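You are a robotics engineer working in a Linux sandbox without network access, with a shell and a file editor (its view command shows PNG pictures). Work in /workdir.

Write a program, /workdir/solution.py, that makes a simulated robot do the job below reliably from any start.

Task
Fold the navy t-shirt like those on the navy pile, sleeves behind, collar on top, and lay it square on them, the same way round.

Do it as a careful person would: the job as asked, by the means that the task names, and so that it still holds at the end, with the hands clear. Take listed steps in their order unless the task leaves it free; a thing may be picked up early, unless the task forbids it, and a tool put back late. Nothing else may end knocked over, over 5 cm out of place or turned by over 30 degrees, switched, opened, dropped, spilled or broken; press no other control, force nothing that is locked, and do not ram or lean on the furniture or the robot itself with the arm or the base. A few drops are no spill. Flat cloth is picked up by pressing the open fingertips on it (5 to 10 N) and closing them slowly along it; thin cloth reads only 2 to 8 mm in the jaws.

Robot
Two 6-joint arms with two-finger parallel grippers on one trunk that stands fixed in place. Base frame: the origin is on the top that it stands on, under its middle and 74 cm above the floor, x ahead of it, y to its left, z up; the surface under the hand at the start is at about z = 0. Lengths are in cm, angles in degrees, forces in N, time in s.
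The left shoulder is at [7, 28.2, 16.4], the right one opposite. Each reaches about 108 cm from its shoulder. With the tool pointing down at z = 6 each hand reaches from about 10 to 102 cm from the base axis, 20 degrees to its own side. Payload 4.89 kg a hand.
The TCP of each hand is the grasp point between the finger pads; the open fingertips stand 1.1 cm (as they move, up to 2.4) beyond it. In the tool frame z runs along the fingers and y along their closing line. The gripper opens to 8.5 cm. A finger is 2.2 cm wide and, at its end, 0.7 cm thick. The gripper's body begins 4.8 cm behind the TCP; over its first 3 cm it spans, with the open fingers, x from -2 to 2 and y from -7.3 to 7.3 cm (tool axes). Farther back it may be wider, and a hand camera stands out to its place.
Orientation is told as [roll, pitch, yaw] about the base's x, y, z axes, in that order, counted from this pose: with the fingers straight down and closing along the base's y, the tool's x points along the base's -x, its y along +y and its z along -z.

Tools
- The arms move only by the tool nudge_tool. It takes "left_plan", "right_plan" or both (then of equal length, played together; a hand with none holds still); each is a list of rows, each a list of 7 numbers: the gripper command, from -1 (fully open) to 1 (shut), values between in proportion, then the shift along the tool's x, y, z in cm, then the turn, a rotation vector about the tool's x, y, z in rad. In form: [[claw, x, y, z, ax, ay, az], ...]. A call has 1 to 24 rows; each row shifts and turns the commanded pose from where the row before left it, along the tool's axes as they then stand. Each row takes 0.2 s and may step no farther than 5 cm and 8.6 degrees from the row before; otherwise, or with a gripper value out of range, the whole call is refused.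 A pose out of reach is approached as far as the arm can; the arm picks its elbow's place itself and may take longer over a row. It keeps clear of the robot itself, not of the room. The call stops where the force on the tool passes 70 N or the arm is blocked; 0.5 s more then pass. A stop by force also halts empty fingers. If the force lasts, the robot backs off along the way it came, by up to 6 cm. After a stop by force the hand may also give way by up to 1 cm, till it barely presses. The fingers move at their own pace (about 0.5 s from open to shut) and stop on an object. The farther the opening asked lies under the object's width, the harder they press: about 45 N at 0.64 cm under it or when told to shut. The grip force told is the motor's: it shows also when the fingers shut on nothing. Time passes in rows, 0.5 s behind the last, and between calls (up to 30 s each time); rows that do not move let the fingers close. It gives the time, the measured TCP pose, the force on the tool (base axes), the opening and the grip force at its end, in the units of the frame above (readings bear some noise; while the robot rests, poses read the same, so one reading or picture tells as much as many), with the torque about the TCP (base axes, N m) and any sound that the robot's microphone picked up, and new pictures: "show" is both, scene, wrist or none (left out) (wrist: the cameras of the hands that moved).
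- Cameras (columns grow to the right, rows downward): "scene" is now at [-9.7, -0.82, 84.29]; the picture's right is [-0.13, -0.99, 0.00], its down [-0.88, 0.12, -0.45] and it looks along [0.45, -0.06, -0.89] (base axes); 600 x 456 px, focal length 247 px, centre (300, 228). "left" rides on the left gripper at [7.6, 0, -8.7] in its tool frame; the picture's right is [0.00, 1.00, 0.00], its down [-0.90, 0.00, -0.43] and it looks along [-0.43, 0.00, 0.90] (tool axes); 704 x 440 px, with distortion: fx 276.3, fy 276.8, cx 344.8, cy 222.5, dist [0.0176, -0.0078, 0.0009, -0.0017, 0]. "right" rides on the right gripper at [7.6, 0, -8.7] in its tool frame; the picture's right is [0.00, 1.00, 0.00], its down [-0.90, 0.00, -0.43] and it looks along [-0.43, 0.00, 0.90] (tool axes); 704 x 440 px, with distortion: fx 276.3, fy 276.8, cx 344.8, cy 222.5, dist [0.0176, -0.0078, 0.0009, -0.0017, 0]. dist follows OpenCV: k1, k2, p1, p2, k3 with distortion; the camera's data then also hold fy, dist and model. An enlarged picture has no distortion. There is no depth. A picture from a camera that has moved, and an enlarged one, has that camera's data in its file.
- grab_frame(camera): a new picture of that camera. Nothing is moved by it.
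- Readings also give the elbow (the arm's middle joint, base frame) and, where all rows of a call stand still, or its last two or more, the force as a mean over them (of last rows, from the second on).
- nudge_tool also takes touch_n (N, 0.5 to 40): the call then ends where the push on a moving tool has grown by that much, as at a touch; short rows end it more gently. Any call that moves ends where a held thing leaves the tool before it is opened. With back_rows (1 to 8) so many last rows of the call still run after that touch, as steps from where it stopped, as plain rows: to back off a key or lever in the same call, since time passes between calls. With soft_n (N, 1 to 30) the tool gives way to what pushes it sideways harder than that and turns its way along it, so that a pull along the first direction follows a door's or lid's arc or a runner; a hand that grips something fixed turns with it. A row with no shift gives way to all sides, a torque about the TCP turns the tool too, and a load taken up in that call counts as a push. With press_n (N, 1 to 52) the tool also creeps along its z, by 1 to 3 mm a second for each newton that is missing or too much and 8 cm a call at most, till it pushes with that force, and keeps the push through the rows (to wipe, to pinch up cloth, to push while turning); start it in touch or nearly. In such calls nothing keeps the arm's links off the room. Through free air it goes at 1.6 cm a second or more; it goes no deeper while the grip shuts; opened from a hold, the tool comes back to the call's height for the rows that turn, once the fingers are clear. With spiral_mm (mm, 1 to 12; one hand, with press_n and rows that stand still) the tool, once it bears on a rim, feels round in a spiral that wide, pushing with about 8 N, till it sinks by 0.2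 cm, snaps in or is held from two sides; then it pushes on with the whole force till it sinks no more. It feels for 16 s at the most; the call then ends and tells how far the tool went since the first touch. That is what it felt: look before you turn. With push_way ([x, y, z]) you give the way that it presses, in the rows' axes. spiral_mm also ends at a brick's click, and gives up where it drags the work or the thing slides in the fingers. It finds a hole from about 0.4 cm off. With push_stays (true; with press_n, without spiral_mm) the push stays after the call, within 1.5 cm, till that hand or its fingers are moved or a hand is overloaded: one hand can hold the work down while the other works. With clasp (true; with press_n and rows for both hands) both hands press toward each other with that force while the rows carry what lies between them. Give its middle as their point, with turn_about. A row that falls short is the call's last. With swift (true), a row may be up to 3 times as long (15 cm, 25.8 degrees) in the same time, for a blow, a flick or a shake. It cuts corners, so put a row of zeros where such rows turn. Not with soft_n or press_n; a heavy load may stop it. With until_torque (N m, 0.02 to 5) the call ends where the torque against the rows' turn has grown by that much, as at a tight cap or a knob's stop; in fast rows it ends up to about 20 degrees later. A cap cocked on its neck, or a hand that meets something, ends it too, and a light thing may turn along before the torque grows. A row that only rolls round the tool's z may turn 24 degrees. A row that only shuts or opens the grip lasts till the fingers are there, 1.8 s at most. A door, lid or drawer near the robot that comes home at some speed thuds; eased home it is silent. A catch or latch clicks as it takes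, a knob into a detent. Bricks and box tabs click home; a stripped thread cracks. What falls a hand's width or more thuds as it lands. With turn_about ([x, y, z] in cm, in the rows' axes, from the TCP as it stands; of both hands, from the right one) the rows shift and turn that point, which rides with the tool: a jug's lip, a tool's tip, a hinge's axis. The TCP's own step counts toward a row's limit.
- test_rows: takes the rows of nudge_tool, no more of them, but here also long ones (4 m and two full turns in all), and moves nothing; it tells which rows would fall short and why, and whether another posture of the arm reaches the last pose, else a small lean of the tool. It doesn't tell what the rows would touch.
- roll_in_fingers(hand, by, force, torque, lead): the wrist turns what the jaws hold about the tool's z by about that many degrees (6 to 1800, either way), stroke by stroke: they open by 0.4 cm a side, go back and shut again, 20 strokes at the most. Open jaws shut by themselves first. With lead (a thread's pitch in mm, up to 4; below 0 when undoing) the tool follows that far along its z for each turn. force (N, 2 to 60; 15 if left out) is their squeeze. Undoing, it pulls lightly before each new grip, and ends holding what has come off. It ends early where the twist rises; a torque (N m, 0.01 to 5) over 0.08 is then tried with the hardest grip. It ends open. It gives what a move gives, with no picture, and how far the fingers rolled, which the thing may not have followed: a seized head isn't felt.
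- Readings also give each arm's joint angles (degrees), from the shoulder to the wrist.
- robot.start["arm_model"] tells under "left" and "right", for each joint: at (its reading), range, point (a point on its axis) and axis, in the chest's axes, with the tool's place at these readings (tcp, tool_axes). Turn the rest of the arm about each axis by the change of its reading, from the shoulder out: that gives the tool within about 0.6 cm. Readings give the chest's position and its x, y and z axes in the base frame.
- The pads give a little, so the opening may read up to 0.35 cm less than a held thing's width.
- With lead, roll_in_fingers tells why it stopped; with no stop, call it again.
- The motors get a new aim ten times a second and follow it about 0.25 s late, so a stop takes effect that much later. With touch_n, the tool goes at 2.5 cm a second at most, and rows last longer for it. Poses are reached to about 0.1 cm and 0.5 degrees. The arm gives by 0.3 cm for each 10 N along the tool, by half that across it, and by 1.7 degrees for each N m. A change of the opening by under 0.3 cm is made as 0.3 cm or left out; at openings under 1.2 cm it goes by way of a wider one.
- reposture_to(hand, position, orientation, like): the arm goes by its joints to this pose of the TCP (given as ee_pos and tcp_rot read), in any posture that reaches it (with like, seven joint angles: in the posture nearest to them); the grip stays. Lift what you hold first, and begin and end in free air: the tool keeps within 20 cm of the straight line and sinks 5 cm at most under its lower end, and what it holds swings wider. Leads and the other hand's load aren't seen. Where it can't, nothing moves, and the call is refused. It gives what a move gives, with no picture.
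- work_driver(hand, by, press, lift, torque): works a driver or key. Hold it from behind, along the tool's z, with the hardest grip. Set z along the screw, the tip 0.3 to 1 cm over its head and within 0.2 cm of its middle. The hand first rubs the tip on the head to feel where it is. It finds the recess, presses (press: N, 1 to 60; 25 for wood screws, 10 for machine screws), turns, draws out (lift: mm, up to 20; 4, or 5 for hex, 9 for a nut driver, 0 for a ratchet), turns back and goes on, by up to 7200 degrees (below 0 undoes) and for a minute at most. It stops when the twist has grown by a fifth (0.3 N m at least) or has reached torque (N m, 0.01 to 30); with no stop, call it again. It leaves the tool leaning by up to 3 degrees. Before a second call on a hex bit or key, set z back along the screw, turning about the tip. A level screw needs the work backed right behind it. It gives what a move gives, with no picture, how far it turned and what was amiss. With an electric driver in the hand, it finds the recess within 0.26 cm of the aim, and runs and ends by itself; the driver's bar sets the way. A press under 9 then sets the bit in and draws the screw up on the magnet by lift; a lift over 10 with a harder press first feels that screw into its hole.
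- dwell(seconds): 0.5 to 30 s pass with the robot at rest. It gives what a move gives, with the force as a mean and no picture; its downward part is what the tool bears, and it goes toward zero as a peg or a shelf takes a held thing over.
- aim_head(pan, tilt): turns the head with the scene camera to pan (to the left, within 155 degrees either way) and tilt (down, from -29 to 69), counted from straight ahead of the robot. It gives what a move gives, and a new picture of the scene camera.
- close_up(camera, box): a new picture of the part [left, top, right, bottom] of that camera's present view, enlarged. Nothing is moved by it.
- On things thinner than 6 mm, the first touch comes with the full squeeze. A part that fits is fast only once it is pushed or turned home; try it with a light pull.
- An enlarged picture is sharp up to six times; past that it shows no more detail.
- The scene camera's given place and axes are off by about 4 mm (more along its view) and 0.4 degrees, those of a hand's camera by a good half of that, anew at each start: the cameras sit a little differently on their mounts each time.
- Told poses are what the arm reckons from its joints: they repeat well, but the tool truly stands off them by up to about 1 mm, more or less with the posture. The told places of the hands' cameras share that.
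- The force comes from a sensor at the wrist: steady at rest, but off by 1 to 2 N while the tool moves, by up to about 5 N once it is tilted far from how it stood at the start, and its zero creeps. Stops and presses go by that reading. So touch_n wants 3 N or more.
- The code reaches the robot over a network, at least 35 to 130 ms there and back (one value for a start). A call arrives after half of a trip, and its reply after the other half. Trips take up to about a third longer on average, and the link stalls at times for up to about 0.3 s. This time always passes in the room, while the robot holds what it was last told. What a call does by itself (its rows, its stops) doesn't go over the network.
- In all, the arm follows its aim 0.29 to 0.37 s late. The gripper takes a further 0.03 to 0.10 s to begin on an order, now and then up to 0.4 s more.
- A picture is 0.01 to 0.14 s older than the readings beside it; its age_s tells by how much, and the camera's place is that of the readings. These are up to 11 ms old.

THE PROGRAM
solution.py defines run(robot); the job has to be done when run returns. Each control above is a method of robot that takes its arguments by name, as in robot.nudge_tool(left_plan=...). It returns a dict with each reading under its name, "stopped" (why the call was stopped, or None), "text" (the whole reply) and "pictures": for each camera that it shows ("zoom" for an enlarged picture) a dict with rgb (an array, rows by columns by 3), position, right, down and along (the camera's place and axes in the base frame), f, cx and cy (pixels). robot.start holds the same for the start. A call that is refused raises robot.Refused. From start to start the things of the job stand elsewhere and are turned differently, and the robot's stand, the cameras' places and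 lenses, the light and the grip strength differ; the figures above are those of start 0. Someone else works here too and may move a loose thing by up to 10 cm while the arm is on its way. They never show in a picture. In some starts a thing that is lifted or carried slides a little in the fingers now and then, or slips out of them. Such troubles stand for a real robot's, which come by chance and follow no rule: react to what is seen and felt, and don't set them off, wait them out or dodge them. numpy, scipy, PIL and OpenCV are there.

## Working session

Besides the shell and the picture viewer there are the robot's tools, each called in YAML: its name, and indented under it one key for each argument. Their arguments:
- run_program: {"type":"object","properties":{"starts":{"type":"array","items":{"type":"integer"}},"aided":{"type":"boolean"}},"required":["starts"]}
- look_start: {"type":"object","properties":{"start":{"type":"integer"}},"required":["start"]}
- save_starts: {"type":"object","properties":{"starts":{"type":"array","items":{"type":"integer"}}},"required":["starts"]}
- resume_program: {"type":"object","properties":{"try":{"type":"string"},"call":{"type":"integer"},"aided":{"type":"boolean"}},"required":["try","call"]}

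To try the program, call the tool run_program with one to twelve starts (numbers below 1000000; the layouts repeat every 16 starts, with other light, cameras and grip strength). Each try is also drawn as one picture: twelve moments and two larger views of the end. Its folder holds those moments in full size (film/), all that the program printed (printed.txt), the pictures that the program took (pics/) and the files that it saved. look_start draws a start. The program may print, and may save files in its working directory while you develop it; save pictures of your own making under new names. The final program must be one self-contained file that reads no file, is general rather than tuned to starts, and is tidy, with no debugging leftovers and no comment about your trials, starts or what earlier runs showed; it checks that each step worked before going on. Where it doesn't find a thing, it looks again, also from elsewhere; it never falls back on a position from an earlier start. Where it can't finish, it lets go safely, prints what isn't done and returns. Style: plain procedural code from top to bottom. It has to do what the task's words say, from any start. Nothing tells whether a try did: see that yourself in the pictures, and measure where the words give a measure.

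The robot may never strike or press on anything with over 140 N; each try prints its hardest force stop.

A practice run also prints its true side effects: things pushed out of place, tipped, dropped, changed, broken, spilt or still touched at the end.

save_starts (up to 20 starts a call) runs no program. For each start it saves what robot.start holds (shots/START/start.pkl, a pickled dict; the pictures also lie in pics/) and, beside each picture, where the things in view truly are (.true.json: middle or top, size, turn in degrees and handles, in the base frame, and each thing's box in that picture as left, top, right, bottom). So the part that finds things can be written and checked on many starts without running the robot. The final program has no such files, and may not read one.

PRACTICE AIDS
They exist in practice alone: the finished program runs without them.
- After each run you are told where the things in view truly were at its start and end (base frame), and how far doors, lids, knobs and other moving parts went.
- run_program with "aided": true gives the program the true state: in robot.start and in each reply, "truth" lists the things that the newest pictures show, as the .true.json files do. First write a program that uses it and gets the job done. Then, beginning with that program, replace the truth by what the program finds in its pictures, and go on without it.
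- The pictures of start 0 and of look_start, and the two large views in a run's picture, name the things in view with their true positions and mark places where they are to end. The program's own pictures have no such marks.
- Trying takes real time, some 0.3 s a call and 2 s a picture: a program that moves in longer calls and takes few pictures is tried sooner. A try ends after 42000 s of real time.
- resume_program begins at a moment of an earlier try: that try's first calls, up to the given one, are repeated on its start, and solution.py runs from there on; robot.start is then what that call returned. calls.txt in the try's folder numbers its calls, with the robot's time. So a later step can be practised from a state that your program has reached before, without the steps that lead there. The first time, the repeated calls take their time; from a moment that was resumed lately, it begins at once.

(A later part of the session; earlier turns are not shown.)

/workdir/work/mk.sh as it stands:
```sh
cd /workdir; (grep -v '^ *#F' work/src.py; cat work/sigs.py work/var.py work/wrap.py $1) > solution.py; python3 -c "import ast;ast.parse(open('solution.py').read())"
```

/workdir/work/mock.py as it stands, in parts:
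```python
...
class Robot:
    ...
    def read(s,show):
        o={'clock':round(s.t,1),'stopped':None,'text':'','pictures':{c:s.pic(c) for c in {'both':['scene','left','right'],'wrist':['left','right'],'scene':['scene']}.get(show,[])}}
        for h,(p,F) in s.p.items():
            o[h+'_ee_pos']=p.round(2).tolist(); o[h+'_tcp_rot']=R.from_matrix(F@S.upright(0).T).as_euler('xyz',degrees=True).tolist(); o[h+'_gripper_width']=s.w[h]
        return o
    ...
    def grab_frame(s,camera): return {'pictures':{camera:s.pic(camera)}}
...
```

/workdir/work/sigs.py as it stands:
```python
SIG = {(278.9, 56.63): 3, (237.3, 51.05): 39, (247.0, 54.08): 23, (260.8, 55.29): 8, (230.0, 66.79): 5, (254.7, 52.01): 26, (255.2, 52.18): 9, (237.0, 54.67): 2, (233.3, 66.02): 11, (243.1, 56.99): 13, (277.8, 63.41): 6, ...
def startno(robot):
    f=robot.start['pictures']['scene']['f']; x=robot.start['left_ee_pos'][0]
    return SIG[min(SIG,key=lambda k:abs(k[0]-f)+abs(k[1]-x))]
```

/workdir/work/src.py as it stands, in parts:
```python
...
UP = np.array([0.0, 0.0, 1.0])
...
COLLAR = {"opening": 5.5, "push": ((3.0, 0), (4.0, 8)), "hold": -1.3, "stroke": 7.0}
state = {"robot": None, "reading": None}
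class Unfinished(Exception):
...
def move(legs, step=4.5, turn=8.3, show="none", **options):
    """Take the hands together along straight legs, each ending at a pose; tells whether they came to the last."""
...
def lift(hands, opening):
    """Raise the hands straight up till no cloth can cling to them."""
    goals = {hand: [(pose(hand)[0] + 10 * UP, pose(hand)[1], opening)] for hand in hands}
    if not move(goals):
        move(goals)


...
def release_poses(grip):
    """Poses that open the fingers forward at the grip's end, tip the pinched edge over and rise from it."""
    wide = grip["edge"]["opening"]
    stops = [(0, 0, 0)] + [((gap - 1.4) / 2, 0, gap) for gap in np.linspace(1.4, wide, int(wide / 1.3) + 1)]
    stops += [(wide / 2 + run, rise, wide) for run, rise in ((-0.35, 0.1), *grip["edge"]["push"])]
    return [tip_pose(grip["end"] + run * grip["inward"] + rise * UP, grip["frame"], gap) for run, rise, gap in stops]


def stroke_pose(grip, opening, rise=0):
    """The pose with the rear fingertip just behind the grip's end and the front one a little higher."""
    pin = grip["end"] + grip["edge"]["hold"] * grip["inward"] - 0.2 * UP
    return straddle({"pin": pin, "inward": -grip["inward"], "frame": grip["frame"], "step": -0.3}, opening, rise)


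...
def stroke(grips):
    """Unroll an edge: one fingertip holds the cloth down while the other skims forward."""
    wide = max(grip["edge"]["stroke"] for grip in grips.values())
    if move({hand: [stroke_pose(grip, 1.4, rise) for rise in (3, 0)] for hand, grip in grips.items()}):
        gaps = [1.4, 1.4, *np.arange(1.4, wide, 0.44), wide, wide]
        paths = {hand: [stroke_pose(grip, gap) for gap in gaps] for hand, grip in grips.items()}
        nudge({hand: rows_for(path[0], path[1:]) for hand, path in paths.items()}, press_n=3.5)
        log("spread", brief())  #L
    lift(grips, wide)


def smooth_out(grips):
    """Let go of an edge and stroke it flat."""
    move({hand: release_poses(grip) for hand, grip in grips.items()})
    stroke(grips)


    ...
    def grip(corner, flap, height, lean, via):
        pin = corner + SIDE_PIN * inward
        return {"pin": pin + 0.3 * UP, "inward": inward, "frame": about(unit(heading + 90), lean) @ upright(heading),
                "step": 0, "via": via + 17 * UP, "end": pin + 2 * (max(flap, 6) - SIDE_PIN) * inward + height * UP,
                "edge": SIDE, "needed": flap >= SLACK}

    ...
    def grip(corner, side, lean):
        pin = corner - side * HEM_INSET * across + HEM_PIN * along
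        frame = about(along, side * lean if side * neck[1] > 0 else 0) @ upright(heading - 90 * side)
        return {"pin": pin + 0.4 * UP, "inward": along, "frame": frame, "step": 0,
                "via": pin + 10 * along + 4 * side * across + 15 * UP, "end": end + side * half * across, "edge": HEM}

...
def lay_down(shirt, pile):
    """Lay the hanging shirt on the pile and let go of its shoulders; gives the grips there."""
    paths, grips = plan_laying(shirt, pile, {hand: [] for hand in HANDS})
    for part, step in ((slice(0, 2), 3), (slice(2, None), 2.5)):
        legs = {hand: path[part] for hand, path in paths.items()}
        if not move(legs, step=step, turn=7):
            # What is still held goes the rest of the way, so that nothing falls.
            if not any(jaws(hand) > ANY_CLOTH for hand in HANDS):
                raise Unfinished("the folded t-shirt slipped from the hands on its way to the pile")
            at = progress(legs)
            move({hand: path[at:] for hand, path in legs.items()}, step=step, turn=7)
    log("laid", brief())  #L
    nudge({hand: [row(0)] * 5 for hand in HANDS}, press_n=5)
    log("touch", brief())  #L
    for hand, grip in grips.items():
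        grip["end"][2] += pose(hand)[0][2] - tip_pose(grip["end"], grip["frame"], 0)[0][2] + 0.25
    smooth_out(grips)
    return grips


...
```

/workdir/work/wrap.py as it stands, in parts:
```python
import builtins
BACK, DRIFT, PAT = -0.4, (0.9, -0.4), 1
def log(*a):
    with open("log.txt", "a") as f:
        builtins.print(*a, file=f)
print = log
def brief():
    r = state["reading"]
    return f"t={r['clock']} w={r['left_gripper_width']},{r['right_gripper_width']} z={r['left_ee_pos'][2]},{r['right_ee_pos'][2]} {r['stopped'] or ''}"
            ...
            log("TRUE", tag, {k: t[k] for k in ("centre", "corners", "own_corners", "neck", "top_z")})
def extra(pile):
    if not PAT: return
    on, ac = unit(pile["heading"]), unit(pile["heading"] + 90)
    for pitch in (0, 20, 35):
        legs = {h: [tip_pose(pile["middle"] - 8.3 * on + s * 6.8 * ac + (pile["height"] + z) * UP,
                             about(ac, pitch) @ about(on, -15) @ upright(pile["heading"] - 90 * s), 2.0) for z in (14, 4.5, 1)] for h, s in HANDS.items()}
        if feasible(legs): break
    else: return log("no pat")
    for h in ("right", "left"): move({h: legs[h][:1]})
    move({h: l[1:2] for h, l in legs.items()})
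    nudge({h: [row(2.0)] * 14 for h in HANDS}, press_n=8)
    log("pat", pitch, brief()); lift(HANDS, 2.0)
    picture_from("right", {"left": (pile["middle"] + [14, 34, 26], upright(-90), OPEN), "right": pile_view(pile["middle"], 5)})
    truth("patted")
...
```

```bash
cd /workdir && tail -8 runs/025_start26/log.txt | cut -c1-200; python3 - <<'EOF'
s=open('work/src.py').read()
s=s.replace('''"step": -0.3}, opening, rise)''','''"step": -grip["edge"].get("gauge", 0.3)}, opening, rise)''')
s=s.replace('''for hand, path in paths.items()}, press_n=3.5)
''','''for hand, path in paths.items()}, press_n=max(g["edge"].get("force", 3.5) for g in grips.values()))
''')
s=s.replace('''        log("spread", brief())  #L
    lift(grips, wide)
''','''        log("spread", brief(), loads(grips))  #L
    lift(grips, wide)
''')
s=s.replace('''grip["frame"], 0)[0][2] + 0.25
''','''grip["frame"], 0)[0][2] + COLLAR.get("ease", 0.25)
''')
s=s.replace('''    move({hand: release_poses(grip) for hand, grip in grips.items()})
    stroke(grips)
''','''    if grips[list(grips)[0]]["edge"] is COLLAR: peek("laid")  #L
    move({hand: release_poses(grip) for hand, grip in grips.items()})
    if grips[list(grips)[0]]["edge"] is COLLAR: peek("freed")  #L
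    stroke(grips)
''')
open('work/src.py','w').write(s)
s=open('work/wrap.py').read()
s=s.replace('def extra(pile):','''def peek(tag):
    state["robot"].grab_frame(camera="left"); r = state["robot"].grab_frame(camera="right")
    for t in r.get("truth", []):
        if t["name"] == "navy t-shirt":
            log("TRUE", tag, {k: t[k] for k in ("centre", "corners", "own_corners", "neck", "top_z")})
def loads(grips):
    r = state["reading"]
    return [(round(r[h + "_wrist_force"][2], 1), round(float(np.dot(r[h + "_wrist_force"], g["inward"])), 1), round(float(np.dot(r[h + "_torque"], np.cross(UP, g["inward"]))), 2)) for h, g in grips.items() if h + "_torque" in r]
def extra(pile):''').replace('-0.4), 1','-0.4), 0')
open('work/wrap.py','w').write(s)
EOF
cat > work/var.py <<'EOF'
SHORTP = ((0.8, 0.4), (1.1, 8))
V1 = dict()
V2 = dict(COLLAR=dict(COLLAR, push=SHORTP, ease=1.0))
V3 = dict(COLLAR=dict(COLLAR, push=SHORTP, ease=1.0, force=8, gauge=0.45, hold=-2.0, stroke=7.5))
V4 = dict(COLLAR=dict(COLLAR, ease=0.7, force=8, gauge=0.45))
VARIANTS = {5: V1, 11: V1, 29: V1, 1: V2, 12: V2, 4: V2, 3: V3, 7: V3, 13: V3, 6: V4, 10: V4, 15: V4}
EOF
sh work/mk.sh && python3 work/mock.py 300; python3 - <<'EOF'
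exec(open('/workdir/work/sigs.py').read()); print(sorted(SIG.values()))
EOF
```

```text
spread t=115.9 w=7.04,7.04 z=8.99,8.97 
shape [ 29.1 -36.    0. ] 20.8 21.0 19.0 [ 9.91 10.29] 0.915
height 9.4 print 28.5 [-4.3 -1.7  0. ]
TRUE end {'centre': [28.6, -36.3, 7.4], 'corners': [[34.7, -23.9, 7.6], [16.1, -30.9, 7.0], [23.2, -48.5, 6.9], [41.3, -40.7, 6.6]], 'own_corners': [[36.3, -29.1, 7.2], [38.6, -37.6, 7.4], [26.5, -34.
collar 0.29
final 0.7 0.6
pat 0 t=133.4 w=1.93,2.04 z=19.63,18.74 
TRUE patted {'centre': [28.6, -36.3, 7.4], 'corners': [[34.7, -23.9, 7.6], [16.1, -30.9, 7.0], [23.2, -48.5, 6.9], [41.3, -40.7, 6.6]], 'own_corners': [[36.3, -29.1, 7.2], [38.6, -37.6, 7.4], [26.5, -
107.59999999999997 52 6
5   0. ] 0.0 21.8 18.6
end pose 0
laid t=91.1 w=0.8,0.8 z=9.65,9.65 
touch t=92.6 w=0.8,0.8 z=9.65,9.65 
spread t=100.1 w=7.0,7.0 z=9.83,9.83  []
shape [ 32.1 -35.9   0. ] 0.0 22.8 19.2 [10.47 11.4 ] 0.941
height 5.0 print 8.4 [-3.2 -0.1  0. ]
Not done: the t-shirt does not lie chest up on the pile

[0, 1, 2, 3, 4, 5, 6, 7, 8, 9, 10, 11, 12, 13, 14, 15, 16, 18, 23, 26, 29, 32, 34, 39]
```

```bash
cd /workdir && tail -12 runs/025_start26/calls.txt | cut -c1-260; ls runs/025_start26 runs/025_start26/film
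```

```text
54 112.0 s nudge_tool
55 115.9 s nudge_tool
56 117.2 s nudge_tool
57 120.9 s nudge_tool
58 122.7 s nudge_tool
59 123.1 s test_rows
60 126.7 s nudge_tool
61 129.0 s nudge_tool
62 129.9 s nudge_tool
63 133.4 s nudge_tool
64 134.7 s nudge_tool
65 138.4 s nudge_tool
runs/025_start26:
calls.txt
film
film.png
log.txt
pics
printed.txt
solution.py

runs/025_start26/film:
00_0s.png
01_11s.png
02_23s.png
03_38s.png
04_52s.png
05_67s.png
06_78s.png
07_85s.png
08_97s.png
09_112s.png
10_129s.png
11_139s.png
```

```bash
cd /workdir && python3 -c "
import cv2,numpy as np
a=[cv2.imread('runs/025_start26/film/'+f) for f in ('10_129s.png','11_139s.png')]
print(a[0].shape)
cv2.imwrite('work/v.png',np.hstack([cv2.resize(i,(600,int(600*i.shape[0]/i.shape[1]))) for i in a]))"; cat work/kin.py | head -40
```

```text
(400, 640, 3)
import numpy as np
from scipy.spatial.transform import Rotation as Rot
Z=np.array([0,0,1.])
PILES = [(32.2,-34.9,-15),(36.5,-28.4,-6),(34.6,-39.6,-12),(26.6,-24.3,12),(26.6,-32.5,19),(29.7,-48.2,-15),(35.1,-27,-5),(37.2,-39.5,-12),(23.5,-22.7,-14),(27.7,-25.3,-10),(29.9,-35.4,21),(38.3,-39.4,-6),(31.4,-33.4,-1),(32.7,-40.5,-23),(24.2,-20.6,-19),(27.4,-25.9,1)]
def unit(a): return np.array([np.cos(np.radians(a)),np.sin(np.radians(a)),0])
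def about(ax,d): return Rot.from_rotvec(np.array(ax,float)*np.radians(d)).as_matrix()
def ik(s,tcp,zt):
    "s=+1 left, -1 right"
    B=np.array([6,42*s,16.4]); W3=tcp-24.2*zt; d=W3-B; rr=np.hypot(d[0],d[1])
    if rr<13.5: return None
    th=np.arctan2(d[1],d[0])+s*np.arcsin(13.4/rr)
    r=np.array([np.cos(th),np.sin(th),0]); l=np.array([-np.sin(th),np.cos(th),0]); o=-s*l
    a5=np.cross(zt,l); a5/=np.linalg.norm(a5)
    W2=W3-10*a5; W1=W2-12.7*o; v=W1-B; x,z=v@r,v[2]; D=np.hypot(x,z)
    out=dict(pan=np.degrees(th),D=D,B=B,o=o,r=r,W1=W1,W2=W2,W3=W3,tcp=tcp,zt=zt)
    if D>81.6 or D<11.8: out['E']=None; return out
    a=np.arctan2(z,x)+np.arccos((42.5**2+D*D-39.2**2)/(2*42.5*D))
    out['E']=B+42.5*(np.cos(a)*r+np.sin(a)*Z); out['q2']=90-np.degrees(a)
    return out
def caps(k):
    B,o,E=k['B'],k['o'],k['E']
    return dict(base=(B-16*Z,B+2*Z,6.5),house=(B+3.8*o,B+15.8*o,6),upper=(B+13.8*o,E+13.8*o,5),elbow=(E+2.7*o,E+14.7*o,5.5),fore=(E+.7*o,k['W1'],3.8),
      w1=(k['W1']-2*k['o'],k['W2']-.7*o,4),w2=(k['W2']-(k['W3']-k['W2'])*.1,k['W3']+(k['W3']-k['W2'])*.1,4),w3=(k['W3']-2*k['zt'],k['tcp']-9*k['zt'],4))
def segd(a,b,c,d):
    t=np.linspace(0,1,25)[:,None]; P=a+(b-a)*t; Q=c+(d-c)*t
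    return np.sqrt(((P[:,None]-Q[None])**2).sum(2).min())
if __name__=='__main__':
    for i,(cx,cy,a) in enumerate(PILES):
        C=np.array([cx,cy,0]); e=unit(a); n=unit(a+90); N=C-11.45*e
        line=f'{i:2d}'
        for rho in (0,15,30):
            line+=' |'
            for tau in (0,20,40,60):
                zt=about(n,tau)@about(e,-rho)@(-Z)
                k=ik(-1,N-7.2*n+26*Z-2.35*zt,zt); kl=ik(1,N+7.2*n+27*Z-2.35*zt,zt)
                if k is None or k['E'] is None: line+='   -  '; continue
                cp=caps(k)
                cl=min(segd(*cp[m][:2],N-9.5*n+z*Z,N+9.5*n+z*Z)-cp[m][2] for m in ('base','house','upper','fore') for z in (8,16.4,24))
                line+=f' {cl:4.1f}'+('*' if kl['E'] is None else ' ')
        print(line)
```

View /workdir/work/v.png

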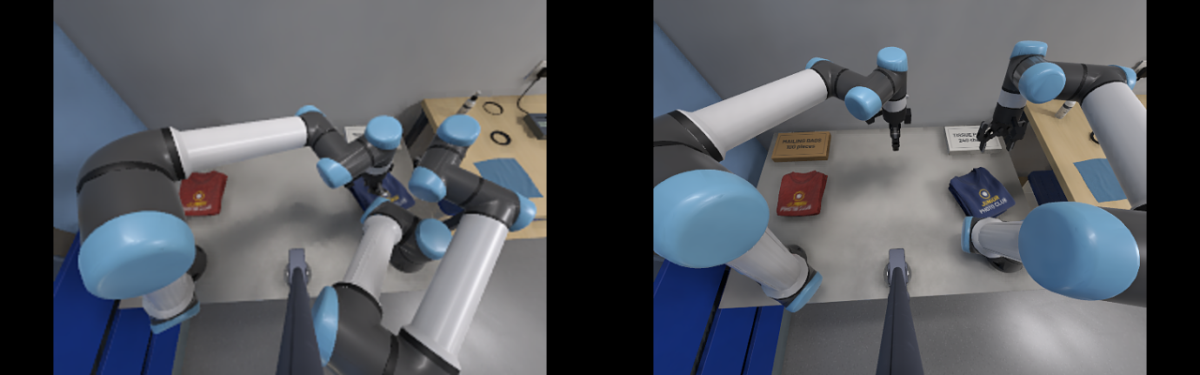

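run_program:
  starts: [5,11,29,1,12,4,3,7,13,6,10,15]
  aided: true

```text
start 5: the program ran to its end; ended at 158 s after 82 calls; force stops 0; side effects: none; picture: runs/026_start5/film.png
truly, at the start (base frame, cm): navy t-shirt middle [38.1, -8.0, 0.2], its own corners (two of the hem, then the upper outer ends) [[15.0, -24.7, 0.2], [15.0, 8.6, 0.2], [49.6, 17.2, 0.3], [49.6, -33.2, 0.3]], the middle of its top edge [58.4, -8.0, 0.2], 100% lying open; mailing bags pack middle [62.5, 35.0, 1.8], turned -90.0 degrees; tissue paper pack middle [62.5, -51.0, 1.8], turned -90.0 degrees; folded navy t-shirt middle [29.7, -48.2, 5.2], turned -105.0 degrees; folded navy t-shirt middle [29.4, -48.6, 3.1], turned -103.0 degrees; folded navy t-shirt middle [29.9, -49.1, 1.0], turned -106.0 degrees; folded red t-shirt middle [36.5, 30.8, 3.1], turned -89.0 degrees; folded red t-shirt middle [36.9, 30.1, 1.0], turned -91.0 degrees
truly, at the end (base frame, cm): navy t-shirt middle [32.3, -48.8, 7.4], its own corners (two of the hem, then the upper outer ends) [[40.8, -49.3, 7.1], [37.5, -54.7, 7.2], [35.8, -45.8, 7.6], [33.8, -54.3, 7.5]], the middle of its top edge [40.2, -51.9, 6.3], 26% lying open; folded navy t-shirt middle [29.7, -48.2, 5.2], turned -105.0 degrees; folded navy t-shirt middle [29.4, -48.6, 3.1], turned -103.0 degrees; folded navy t-shirt middle [29.9, -49.1, 1.0], turned -106.0 degrees

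start 11: the program ran to its end; ended at 169 s after 80 calls; force stops 0; side effects: none; picture: runs/026_start11/film.png
truly, at the start (base frame, cm): navy t-shirt middle [38.1, -3.0, 0.2], its own corners (two of the hem, then the upper outer ends) [[15.0, -19.7, 0.2], [15.0, 13.6, 0.2], [49.6, 22.2, 0.3], [49.6, -28.2, 0.3]], the middle of its top edge [58.4, -3.0, 0.2], 100% lying open; folded navy t-shirt middle [38.3, -39.4, 5.2], turned -96.0 degrees; mailing bags pack middle [62.5, 40.0, 1.8], turned -90.0 degrees; folded navy t-shirt middle [38.1, -39.9, 3.1], turned -95.0 degrees; folded navy t-shirt middle [38.6, -40.7, 1.0], turned -98.0 degrees; tissue paper pack middle [62.5, -46.0, 1.8], turned -90.0 degrees; folded red t-shirt middle [36.5, 35.8, 3.1], turned -89.0 degrees; folded red t-shirt middle [36.9, 35.1, 1.0], turned -91.0 degrees
truly, at the end (base frame, cm): navy t-shirt middle [37.3, -39.2, 7.3], its own corners (two of the hem, then the upper outer ends) [[47.2, -36.5, 7.2], [46.2, -44.2, 7.1], [38.4, -34.7, 7.6], [39.2, -44.5, 7.4]], the middle of its top edge [48.2, -41.0, 6.6], 27% lying open; folded navy t-shirt middle [38.3, -39.4, 5.2], turned -96.0 degrees; folded navy t-shirt middle [38.1, -39.9, 3.1], turned -95.0 degrees; folded navy t-shirt middle [38.6, -40.7, 1.0], turned -98.0 degrees; tissue paper pack middle [62.5, -46.0, 1.8], turned -90.0 degrees

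start 29: the program ran to its end; ended at 125 s after 64 calls; force stops 0; side effects: none; picture: runs/026_start29/film.png
truly, at the start (base frame, cm): navy t-shirt middle [38.1, 2.0, 0.2], its own corners (two of the hem, then the upper outer ends) [[15.0, -14.7, 0.2], [15.0, 18.6, 0.2], [49.6, 27.2, 0.3], [49.6, -23.2, 0.3]], the middle of its top edge [58.4, 2.0, 0.2], 100% lying open; mailing bags pack middle [62.5, 45.0, 1.8], turned -90.0 degrees; tissue paper pack middle [62.5, -41.0, 1.8], turned -90.0 degrees; folded red t-shirt middle [36.5, 40.8, 3.1], turned -89.0 degrees; folded red t-shirt middle [36.9, 40.1, 1.0], turned -91.0 degrees; folded navy t-shirt middle [32.7, -40.5, 5.2], turned -113.0 degrees
truly, at the end (base frame, cm): navy t-shirt middle [32.9, -41.0, 7.7], its own corners (two of the hem, then the upper outer ends) [[41.5, -41.0, 6.9], [38.2, -47.6, 7.0], [35.9, -37.1, 8.4], [34.8, -46.5, 7.1]], the middle of its top edge [43.6, -44.5, 5.8], 28% lying open; folded navy t-shirt middle [32.7, -40.5, 5.2], turned -113.0 degrees; folded navy t-shirt middle [32.4, -40.3, 3.1], turned -112.0 degrees; folded navy t-shirt middle [32.7, -40.8, 1.0], turned -115.0 degrees; tissue paper pack middle [62.5, -41.0, 1.8], turned -90.0 degrees; microfibre lens cloth middle [28.1, -81.2, 16.1], its own corners [[18.3, -72.8, 16.2], [19.6, -90.5, 16.1], [37.3, -89.3, 16.2], [36.0, -71.7, 16.1]], 100% lying open

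start 1: the program ran to its end; ended at 126 s after 67 calls; force stops 0; side effects: none; picture: runs/026_start1/film.png
truly, at the start (base frame, cm): navy t-shirt middle [38.1, 12.0, 0.2], its own corners (two of the hem, then the upper outer ends) [[15.0, -4.7, 0.2], [15.0, 28.6, 0.2], [49.6, 37.2, 0.3], [49.6, -13.2, 0.3]], the middle of its top edge [58.4, 12.0, 0.2], 100% lying open; mailing bags pack middle [62.5, 55.0, 1.8], turned -90.0 degrees; folded red t-shirt middle [36.5, 50.8, 3.1], turned -89.0 degrees; folded red t-shirt middle [36.9, 50.1, 1.0], turned -91.0 degrees; tissue paper pack middle [62.5, -31.0, 1.8], turned -90.0 degrees; folded navy t-shirt middle [36.5, -28.4, 5.2], turned -96.0 degrees; folded navy t-shirt middle [36.3, -28.8, 3.1], turned -95.0 degrees; folded navy t-shirt middle [36.8, -29.6, 1.0], turned -98.0 degrees
truly, at the end (base frame, cm): navy t-shirt middle [35.3, -28.6, 7.4], its own corners (two of the hem, then the upper outer ends) [[45.6, -25.8, 7.3], [43.5, -32.9, 7.7], [36.5, -24.9, 7.6], [37.6, -33.2, 7.4]], the middle of its top edge [46.4, -28.8, 6.4], 27% lying open; folded navy t-shirt middle [36.5, -28.4, 5.2], turned -96.0 degrees; folded navy t-shirt middle [36.3, -28.8, 3.1], turned -95.0 degrees; folded navy t-shirt middle [36.8, -29.6, 1.0], turned -98.0 degrees; tissue paper pack middle [62.5, -31.0, 1.8], turned -90.0 degrees

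start 12: the program ran to its end; ended at 134 s after 67 calls; force stops 0; side effects: none; picture: runs/026_start12/film.png
truly, at the start (base frame, cm): navy t-shirt middle [33.1, 7.0, 0.2], its own corners (two of the hem, then the upper outer ends) [[10.0, -9.7, 0.2], [10.0, 23.6, 0.2], [44.6, 32.2, 0.3], [44.6, -18.2, 0.3]], the middle of its top edge [53.4, 7.0, 0.2], 100% lying open; folded red t-shirt middle [31.5, 45.8, 3.1], turned -89.0 degrees; mailing bags pack middle [57.5, 50.0, 1.8], turned -90.0 degrees; folded red t-shirt middle [31.9, 45.1, 1.0], turned -91.0 degrees; tissue paper pack middle [57.5, -36.0, 1.8], turned -90.0 degrees; folded navy t-shirt middle [31.4, -33.4, 5.2], turned -91.0 degrees; folded navy t-shirt middle [31.4, -33.4, 3.1], turned -90.0 degrees; folded navy t-shirt middle [31.8, -34.1, 1.0], turned -92.0 degrees
truly, at the end (base frame, cm): navy t-shirt middle [30.7, -33.8, 7.5], its own corners (two of the hem, then the upper outer ends) [[39.9, -30.6, 7.2], [39.6, -37.5, 7.1], [31.9, -30.0, 8.1], [32.4, -37.7, 7.0]], the middle of its top edge [42.1, -33.5, 6.4], 28% lying open; folded navy t-shirt middle [31.4, -33.4, 5.2], turned -91.0 degrees; folded navy t-shirt middle [31.4, -33.4, 3.1], turned -90.0 degrees; folded navy t-shirt middle [31.8, -34.1, 1.0], turned -92.0 degrees; tissue paper pack middle [57.5, -36.0, 1.8], turned -90.0 degrees; lens cleaner pump middle [56.8, -72.0, 28.0], slid to -0.0 (shut 0.0, open 0.6); lens cleaner bottle middle [56.8, -72.0, 21.4], turned -70.0 degrees
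truly, parts that move: lens cleaner pump slides from 0 (shut) to 6 (open) mm: -0 at the start, -0 to -0 on the way, -0 at the end

start 4: the program ran to its end; ended at 124 s after 63 calls; force stops 0; side effects: none; picture: runs/026_start4/film.png
truly, at the start (base frame, cm): navy t-shirt middle [38.1, 7.0, 0.2], its own corners (two of the hem, then the upper outer ends) [[15.0, -9.7, 0.2], [15.0, 23.6, 0.2], [49.6, 32.2, 0.3], [49.6, -18.2, 0.3]], the middle of its top edge [58.4, 7.0, 0.2], 100% lying open; mailing bags pack middle [62.5, 50.0, 1.8], turned -90.0 degrees; tissue paper pack middle [62.5, -36.0, 1.8], turned -90.0 degrees; folded red t-shirt middle [36.5, 45.8, 3.1], turned -89.0 degrees; folded red t-shirt middle [36.9, 45.1, 1.0], turned -91.0 degrees; folded navy t-shirt middle [26.6, -32.5, 5.2], turned -71.0 degrees; folded navy t-shirt middle [26.5, -32.7, 3.1], turned -70.0 degrees; folded navy t-shirt middle [27.3, -32.8, 1.0], turned -72.0 degrees
truly, at the end (base frame, cm): navy t-shirt middle [25.7, -33.3, 7.5], its own corners (two of the hem, then the upper outer ends) [[33.5, -25.8, 7.3], [36.1, -34.6, 7.3], [24.4, -30.1, 8.0], [29.8, -36.4, 7.1]], the middle of its top edge [35.9, -29.5, 6.4], 28% lying open; folded navy t-shirt middle [26.6, -32.5, 5.2], turned -71.0 degrees; folded navy t-shirt middle [26.5, -32.7, 3.1], turned -70.0 degrees; folded navy t-shirt middle [27.3, -32.8, 1.0], turned -72.0 degrees; tissue paper pack middle [62.5, -36.0, 1.8], turned -90.0 degrees; microfibre lens cloth middle [28.1, -76.2, 16.1], its own corners [[18.3, -67.8, 16.2], [19.6, -85.5, 16.1], [37.3, -84.3, 16.2], [36.0, -66.7, 16.1]], 100% lying open

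start 3: the program ran to its end; ended at 162 s after 82 calls; force stops 0; side effects: none; picture: runs/026_start3/film.png
truly, at the start (base frame, cm): navy t-shirt middle [38.1, 12.0, 0.2], its own corners (two of the hem, then the upper outer ends) [[15.0, -4.7, 0.2], [15.0, 28.6, 0.2], [49.6, 37.2, 0.3], [49.6, -13.2, 0.3]], the middle of its top edge [58.4, 12.0, 0.2], 100% lying open; mailing bags pack middle [62.5, 55.0, 1.8], turned -90.0 degrees; folded red t-shirt middle [36.5, 50.8, 3.1], turned -89.0 degrees; tissue paper pack middle [62.5, -31.0, 1.8], turned -90.0 degrees; folded red t-shirt middle [36.9, 50.1, 1.0], turned -91.0 degrees; folded navy t-shirt middle [26.6, -24.3, 5.2], turned -78.0 degrees; folded navy t-shirt middle [26.6, -23.9, 3.1], turned -77.0 degrees; folded navy t-shirt middle [27.3, -24.2, 1.0], turned -80.0 degrees
truly, at the end (base frame, cm): navy t-shirt middle [24.9, -24.7, 7.4], its own corners (two of the hem, then the upper outer ends) [[32.8, -20.5, 7.2], [34.6, -26.1, 7.5], [24.7, -21.0, 8.1], [28.3, -28.5, 7.5]], the middle of its top edge [36.0, -22.4, 6.4], 29% lying open; folded navy t-shirt middle [26.6, -24.3, 5.2], turned -78.0 degrees; folded navy t-shirt middle [26.6, -23.9, 3.1], turned -77.0 degrees; folded navy t-shirt middle [27.3, -24.2, 1.0], turned -80.0 degrees

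start 7: the program ran to its end; ended at 157 s after 76 calls; force stops 0; side effects: none; picture: runs/026_start7/film.png
truly, at the start (base frame, cm): navy t-shirt middle [38.1, 2.0, 0.2], its own corners (two of the hem, then the upper outer ends) [[15.0, -14.7, 0.2], [15.0, 18.6, 0.2], [49.6, 27.2, 0.3], [49.6, -23.2, 0.3]], the middle of its top edge [58.4, 2.0, 0.2], 100% lying open; tissue paper pack middle [62.5, -41.0, 1.8], turned -90.0 degrees; folded navy t-shirt middle [37.2, -39.5, 5.2], turned -102.0 degrees; folded navy t-shirt middle [37.0, -40.1, 3.1], turned -101.0 degrees; folded navy t-shirt middle [37.4, -40.6, 1.0], turned -104.0 degrees; folded red t-shirt middle [36.5, 40.8, 3.1], turned -89.0 degrees; folded red t-shirt middle [36.9, 40.1, 1.0], turned -91.0 degrees; mailing bags pack middle [62.5, 45.0, 1.8], turned -90.0 degrees
truly, at the end (base frame, cm): navy t-shirt middle [35.4, -39.1, 7.5], its own corners (two of the hem, then the upper outer ends) [[45.4, -37.2, 7.2], [42.8, -44.3, 7.1], [35.8, -36.2, 8.4], [37.3, -41.1, 6.8]], the middle of its top edge [46.6, -41.8, 6.4], 29% lying open; folded navy t-shirt middle [37.2, -39.5, 5.2], turned -102.0 degrees; folded navy t-shirt middle [37.0, -40.1, 3.1], turned -101.0 degrees; folded navy t-shirt middle [37.4, -40.6, 1.0], turned -104.0 degrees; tissue paper pack middle [62.5, -41.0, 1.8], turned -90.0 degrees; lens cleaner pump middle [61.8, -77.0, 28.0], slid to -0.0 (shut 0.0, open 0.6); lens cleaner bottle middle [61.8, -77.0, 21.4], turned -70.0 degrees
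truly, parts that move: lens cleaner pump slides from 0 (shut) to 6 (open) mm: -0 at the start, -0 to -0 on the way, -0 at the end

start 13: the program ran to its end; ended at 121 s after 64 calls; force stops 0; side effects: none; picture: runs/026_start13/film.png
truly, at the start (base frame, cm): navy t-shirt middle [38.1, 2.0, 0.2], its own corners (two of the hem, then the upper outer ends) [[15.0, -14.7, 0.2], [15.0, 18.6, 0.2], [49.6, 27.2, 0.3], [49.6, -23.2, 0.3]], the middle of its top edge [58.4, 2.0, 0.2], 100% lying open; tissue paper pack middle [62.5, -41.0, 1.8], turned -90.0 degrees; mailing bags pack middle [62.5, 45.0, 1.8], turned -90.0 degrees; folded navy t-shirt middle [32.7, -40.5, 5.2], turned -113.0 degrees; folded red t-shirt middle [36.5, 40.8, 3.1], turned -89.0 degrees; folded red t-shirt middle [36.9, 40.1, 1.0], turned -91.0 degrees; folded navy t-shirt middle [32.4, -40.3, 3.1], turned -112.0 degrees; folded navy t-shirt middle [32.7, -40.8, 1.0], turned -115.0 degrees
truly, at the end (base frame, cm): navy t-shirt middle [32.1, -40.8, 7.3], its own corners (two of the hem, then the upper outer ends) [[43.1, -39.4, 7.2], [39.5, -46.6, 7.6], [33.9, -36.9, 7.5], [33.9, -45.2, 6.7]], the middle of its top edge [41.7, -45.1, 6.9], 28% lying open; folded navy t-shirt middle [32.7, -40.5, 5.2], turned -113.0 degrees; folded navy t-shirt middle [32.4, -40.3, 3.1], turned -112.0 degrees; folded navy t-shirt middle [32.7, -40.8, 1.0], turned -115.0 degrees; tissue paper pack middle [62.5, -41.0, 1.8], turned -90.0 degrees; microfibre lens cloth middle [28.1, -81.2, 16.1], its own corners [[18.3, -72.8, 16.2], [19.6, -90.5, 16.1], [37.3, -89.3, 16.2], [36.0, -71.7, 16.1]], 100% lying open; lens cleaner bottle middle [61.8, -77.0, 21.4], turned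 -70.0 degrees

start 6: the program ran to its end; ended at 124 s after 65 calls; force stops 0; side effects: none; picture: runs/026_start6/film.png
truly, at the start (base frame, cm): navy t-shirt middle [38.1, 12.0, 0.2], its own corners (two of the hem, then the upper outer ends) [[15.0, -4.7, 0.2], [15.0, 28.6, 0.2], [49.6, 37.2, 0.3], [49.6, -13.2, 0.3]], the middle of its top edge [58.4, 12.0, 0.2], 100% lying open; mailing bags pack middle [62.5, 55.0, 1.8], turned -90.0 degrees; folded red t-shirt middle [36.5, 50.8, 3.1], turned -89.0 degrees; folded red t-shirt middle [36.9, 50.1, 1.0], turned -91.0 degrees; folded navy t-shirt middle [35.1, -27.0, 5.2], turned -95.0 degrees; tissue paper pack middle [62.5, -31.0, 1.8], turned -90.0 degrees; folded navy t-shirt middle [34.9, -27.3, 3.1], turned -94.0 degrees
truly, at the end (base frame, cm): navy t-shirt middle [34.4, -25.7, 7.5], its own corners (two of the hem, then the upper outer ends) [[43.4, -25.6, 7.8], [41.8, -32.6, 6.7], [36.9, -22.3, 8.3], [37.4, -30.9, 7.0]], the middle of its top edge [45.7, -26.5, 6.7], 27% lying open; folded navy t-shirt middle [35.1, -27.0, 5.2], turned -95.0 degrees; folded navy t-shirt middle [34.9, -27.3, 3.1], turned -94.0 degrees; folded navy t-shirt middle [35.4, -28.1, 1.0], turned -97.0 degrees; tissue paper pack middle [62.5, -31.0, 1.8], turned -90.0 degrees

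start 10: the program ran to its end; ended at 124 s after 62 calls; force stops 0; side effects: none; picture: runs/026_start10/film.png
truly, at the start (base frame, cm): navy t-shirt middle [38.1, 2.0, 0.2], its own corners (two of the hem, then the upper outer ends) [[15.0, -14.7, 0.2], [15.0, 18.6, 0.2], [49.6, 27.2, 0.3], [49.6, -23.2, 0.3]], the middle of its top edge [58.4, 2.0, 0.2], 100% lying open; folded red t-shirt middle [36.5, 40.8, 3.1], turned -89.0 degrees; folded red t-shirt middle [36.9, 40.1, 1.0], turned -91.0 degrees; mailing bags pack middle [62.5, 45.0, 1.8], turned -90.0 degrees; tissue paper pack middle [62.5, -41.0, 1.8], turned -90.0 degrees; folded navy t-shirt middle [29.9, -35.4, 5.2], turned -69.0 degrees; folded navy t-shirt middle [29.8, -35.7, 3.1], turned -68.0 degrees; folded navy t-shirt middle [30.6, -35.8, 1.0], turned -70.0 degrees
truly, at the end (base frame, cm): navy t-shirt middle [28.9, -36.1, 7.4], its own corners (two of the hem, then the upper outer ends) [[36.8, -28.6, 7.3], [39.3, -37.4, 7.3], [29.0, -31.7, 7.6], [33.1, -39.4, 7.1]], the middle of its top edge [39.3, -32.1, 6.4], 29% lying open; folded navy t-shirt middle [29.9, -35.4, 5.2], turned -69.0 degrees; folded navy t-shirt middle [29.8, -35.7, 3.1], turned -68.0 degrees; folded navy t-shirt middle [30.6, -35.8, 1.0], turned -70.0 degrees; tissue paper pack middle [62.5, -41.0, 1.8], turned -90.0 degrees

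start 15: the program ran to its end; ended at 122 s after 65 calls; force stops 0; side effects: none; picture: runs/026_start15/film.png
truly, at the start (base frame, cm): navy t-shirt middle [38.1, 12.0, 0.2], its own corners (two of the hem, then the upper outer ends) [[15.0, -4.7, 0.2], [15.0, 28.6, 0.2], [49.6, 37.2, 0.3], [49.6, -13.2, 0.3]], the middle of its top edge [58.4, 12.0, 0.2], 100% lying open; mailing bags pack middle [62.5, 55.0, 1.8], turned -90.0 degrees; folded red t-shirt middle [36.5, 50.8, 3.1], turned -89.0 degrees; folded red t-shirt middle [36.9, 50.1, 1.0], turned -91.0 degrees; folded navy t-shirt middle [27.4, -25.9, 5.2], turned -89.0 degrees; folded navy t-shirt middle [27.5, -25.7, 3.1], turned -88.0 degrees; folded navy t-shirt middle [28.0, -26.5, 1.0], turned -90.0 degrees; tissue paper pack middle [62.5, -31.0, 1.8], turned -90.0 degrees
truly, at the end (base frame, cm): navy t-shirt middle [26.3, -26.0, 7.5], its own corners (two of the hem, then the upper outer ends) [[35.9, -22.5, 7.3], [35.8, -29.1, 7.1], [25.7, -23.0, 7.6], [30.1, -30.1, 7.5]], the middle of its top edge [37.0, -26.0, 6.5], 28% lying open; folded navy t-shirt middle [27.4, -25.9, 5.2], turned -89.0 degrees; folded navy t-shirt middle [27.5, -25.7, 3.1], turned -87.0 degrees; folded navy t-shirt middle [28.0, -26.5, 1.0], turned -90.0 degrees; tissue paper pack middle [62.5, -31.0, 1.8], turned -90.0 degrees
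```

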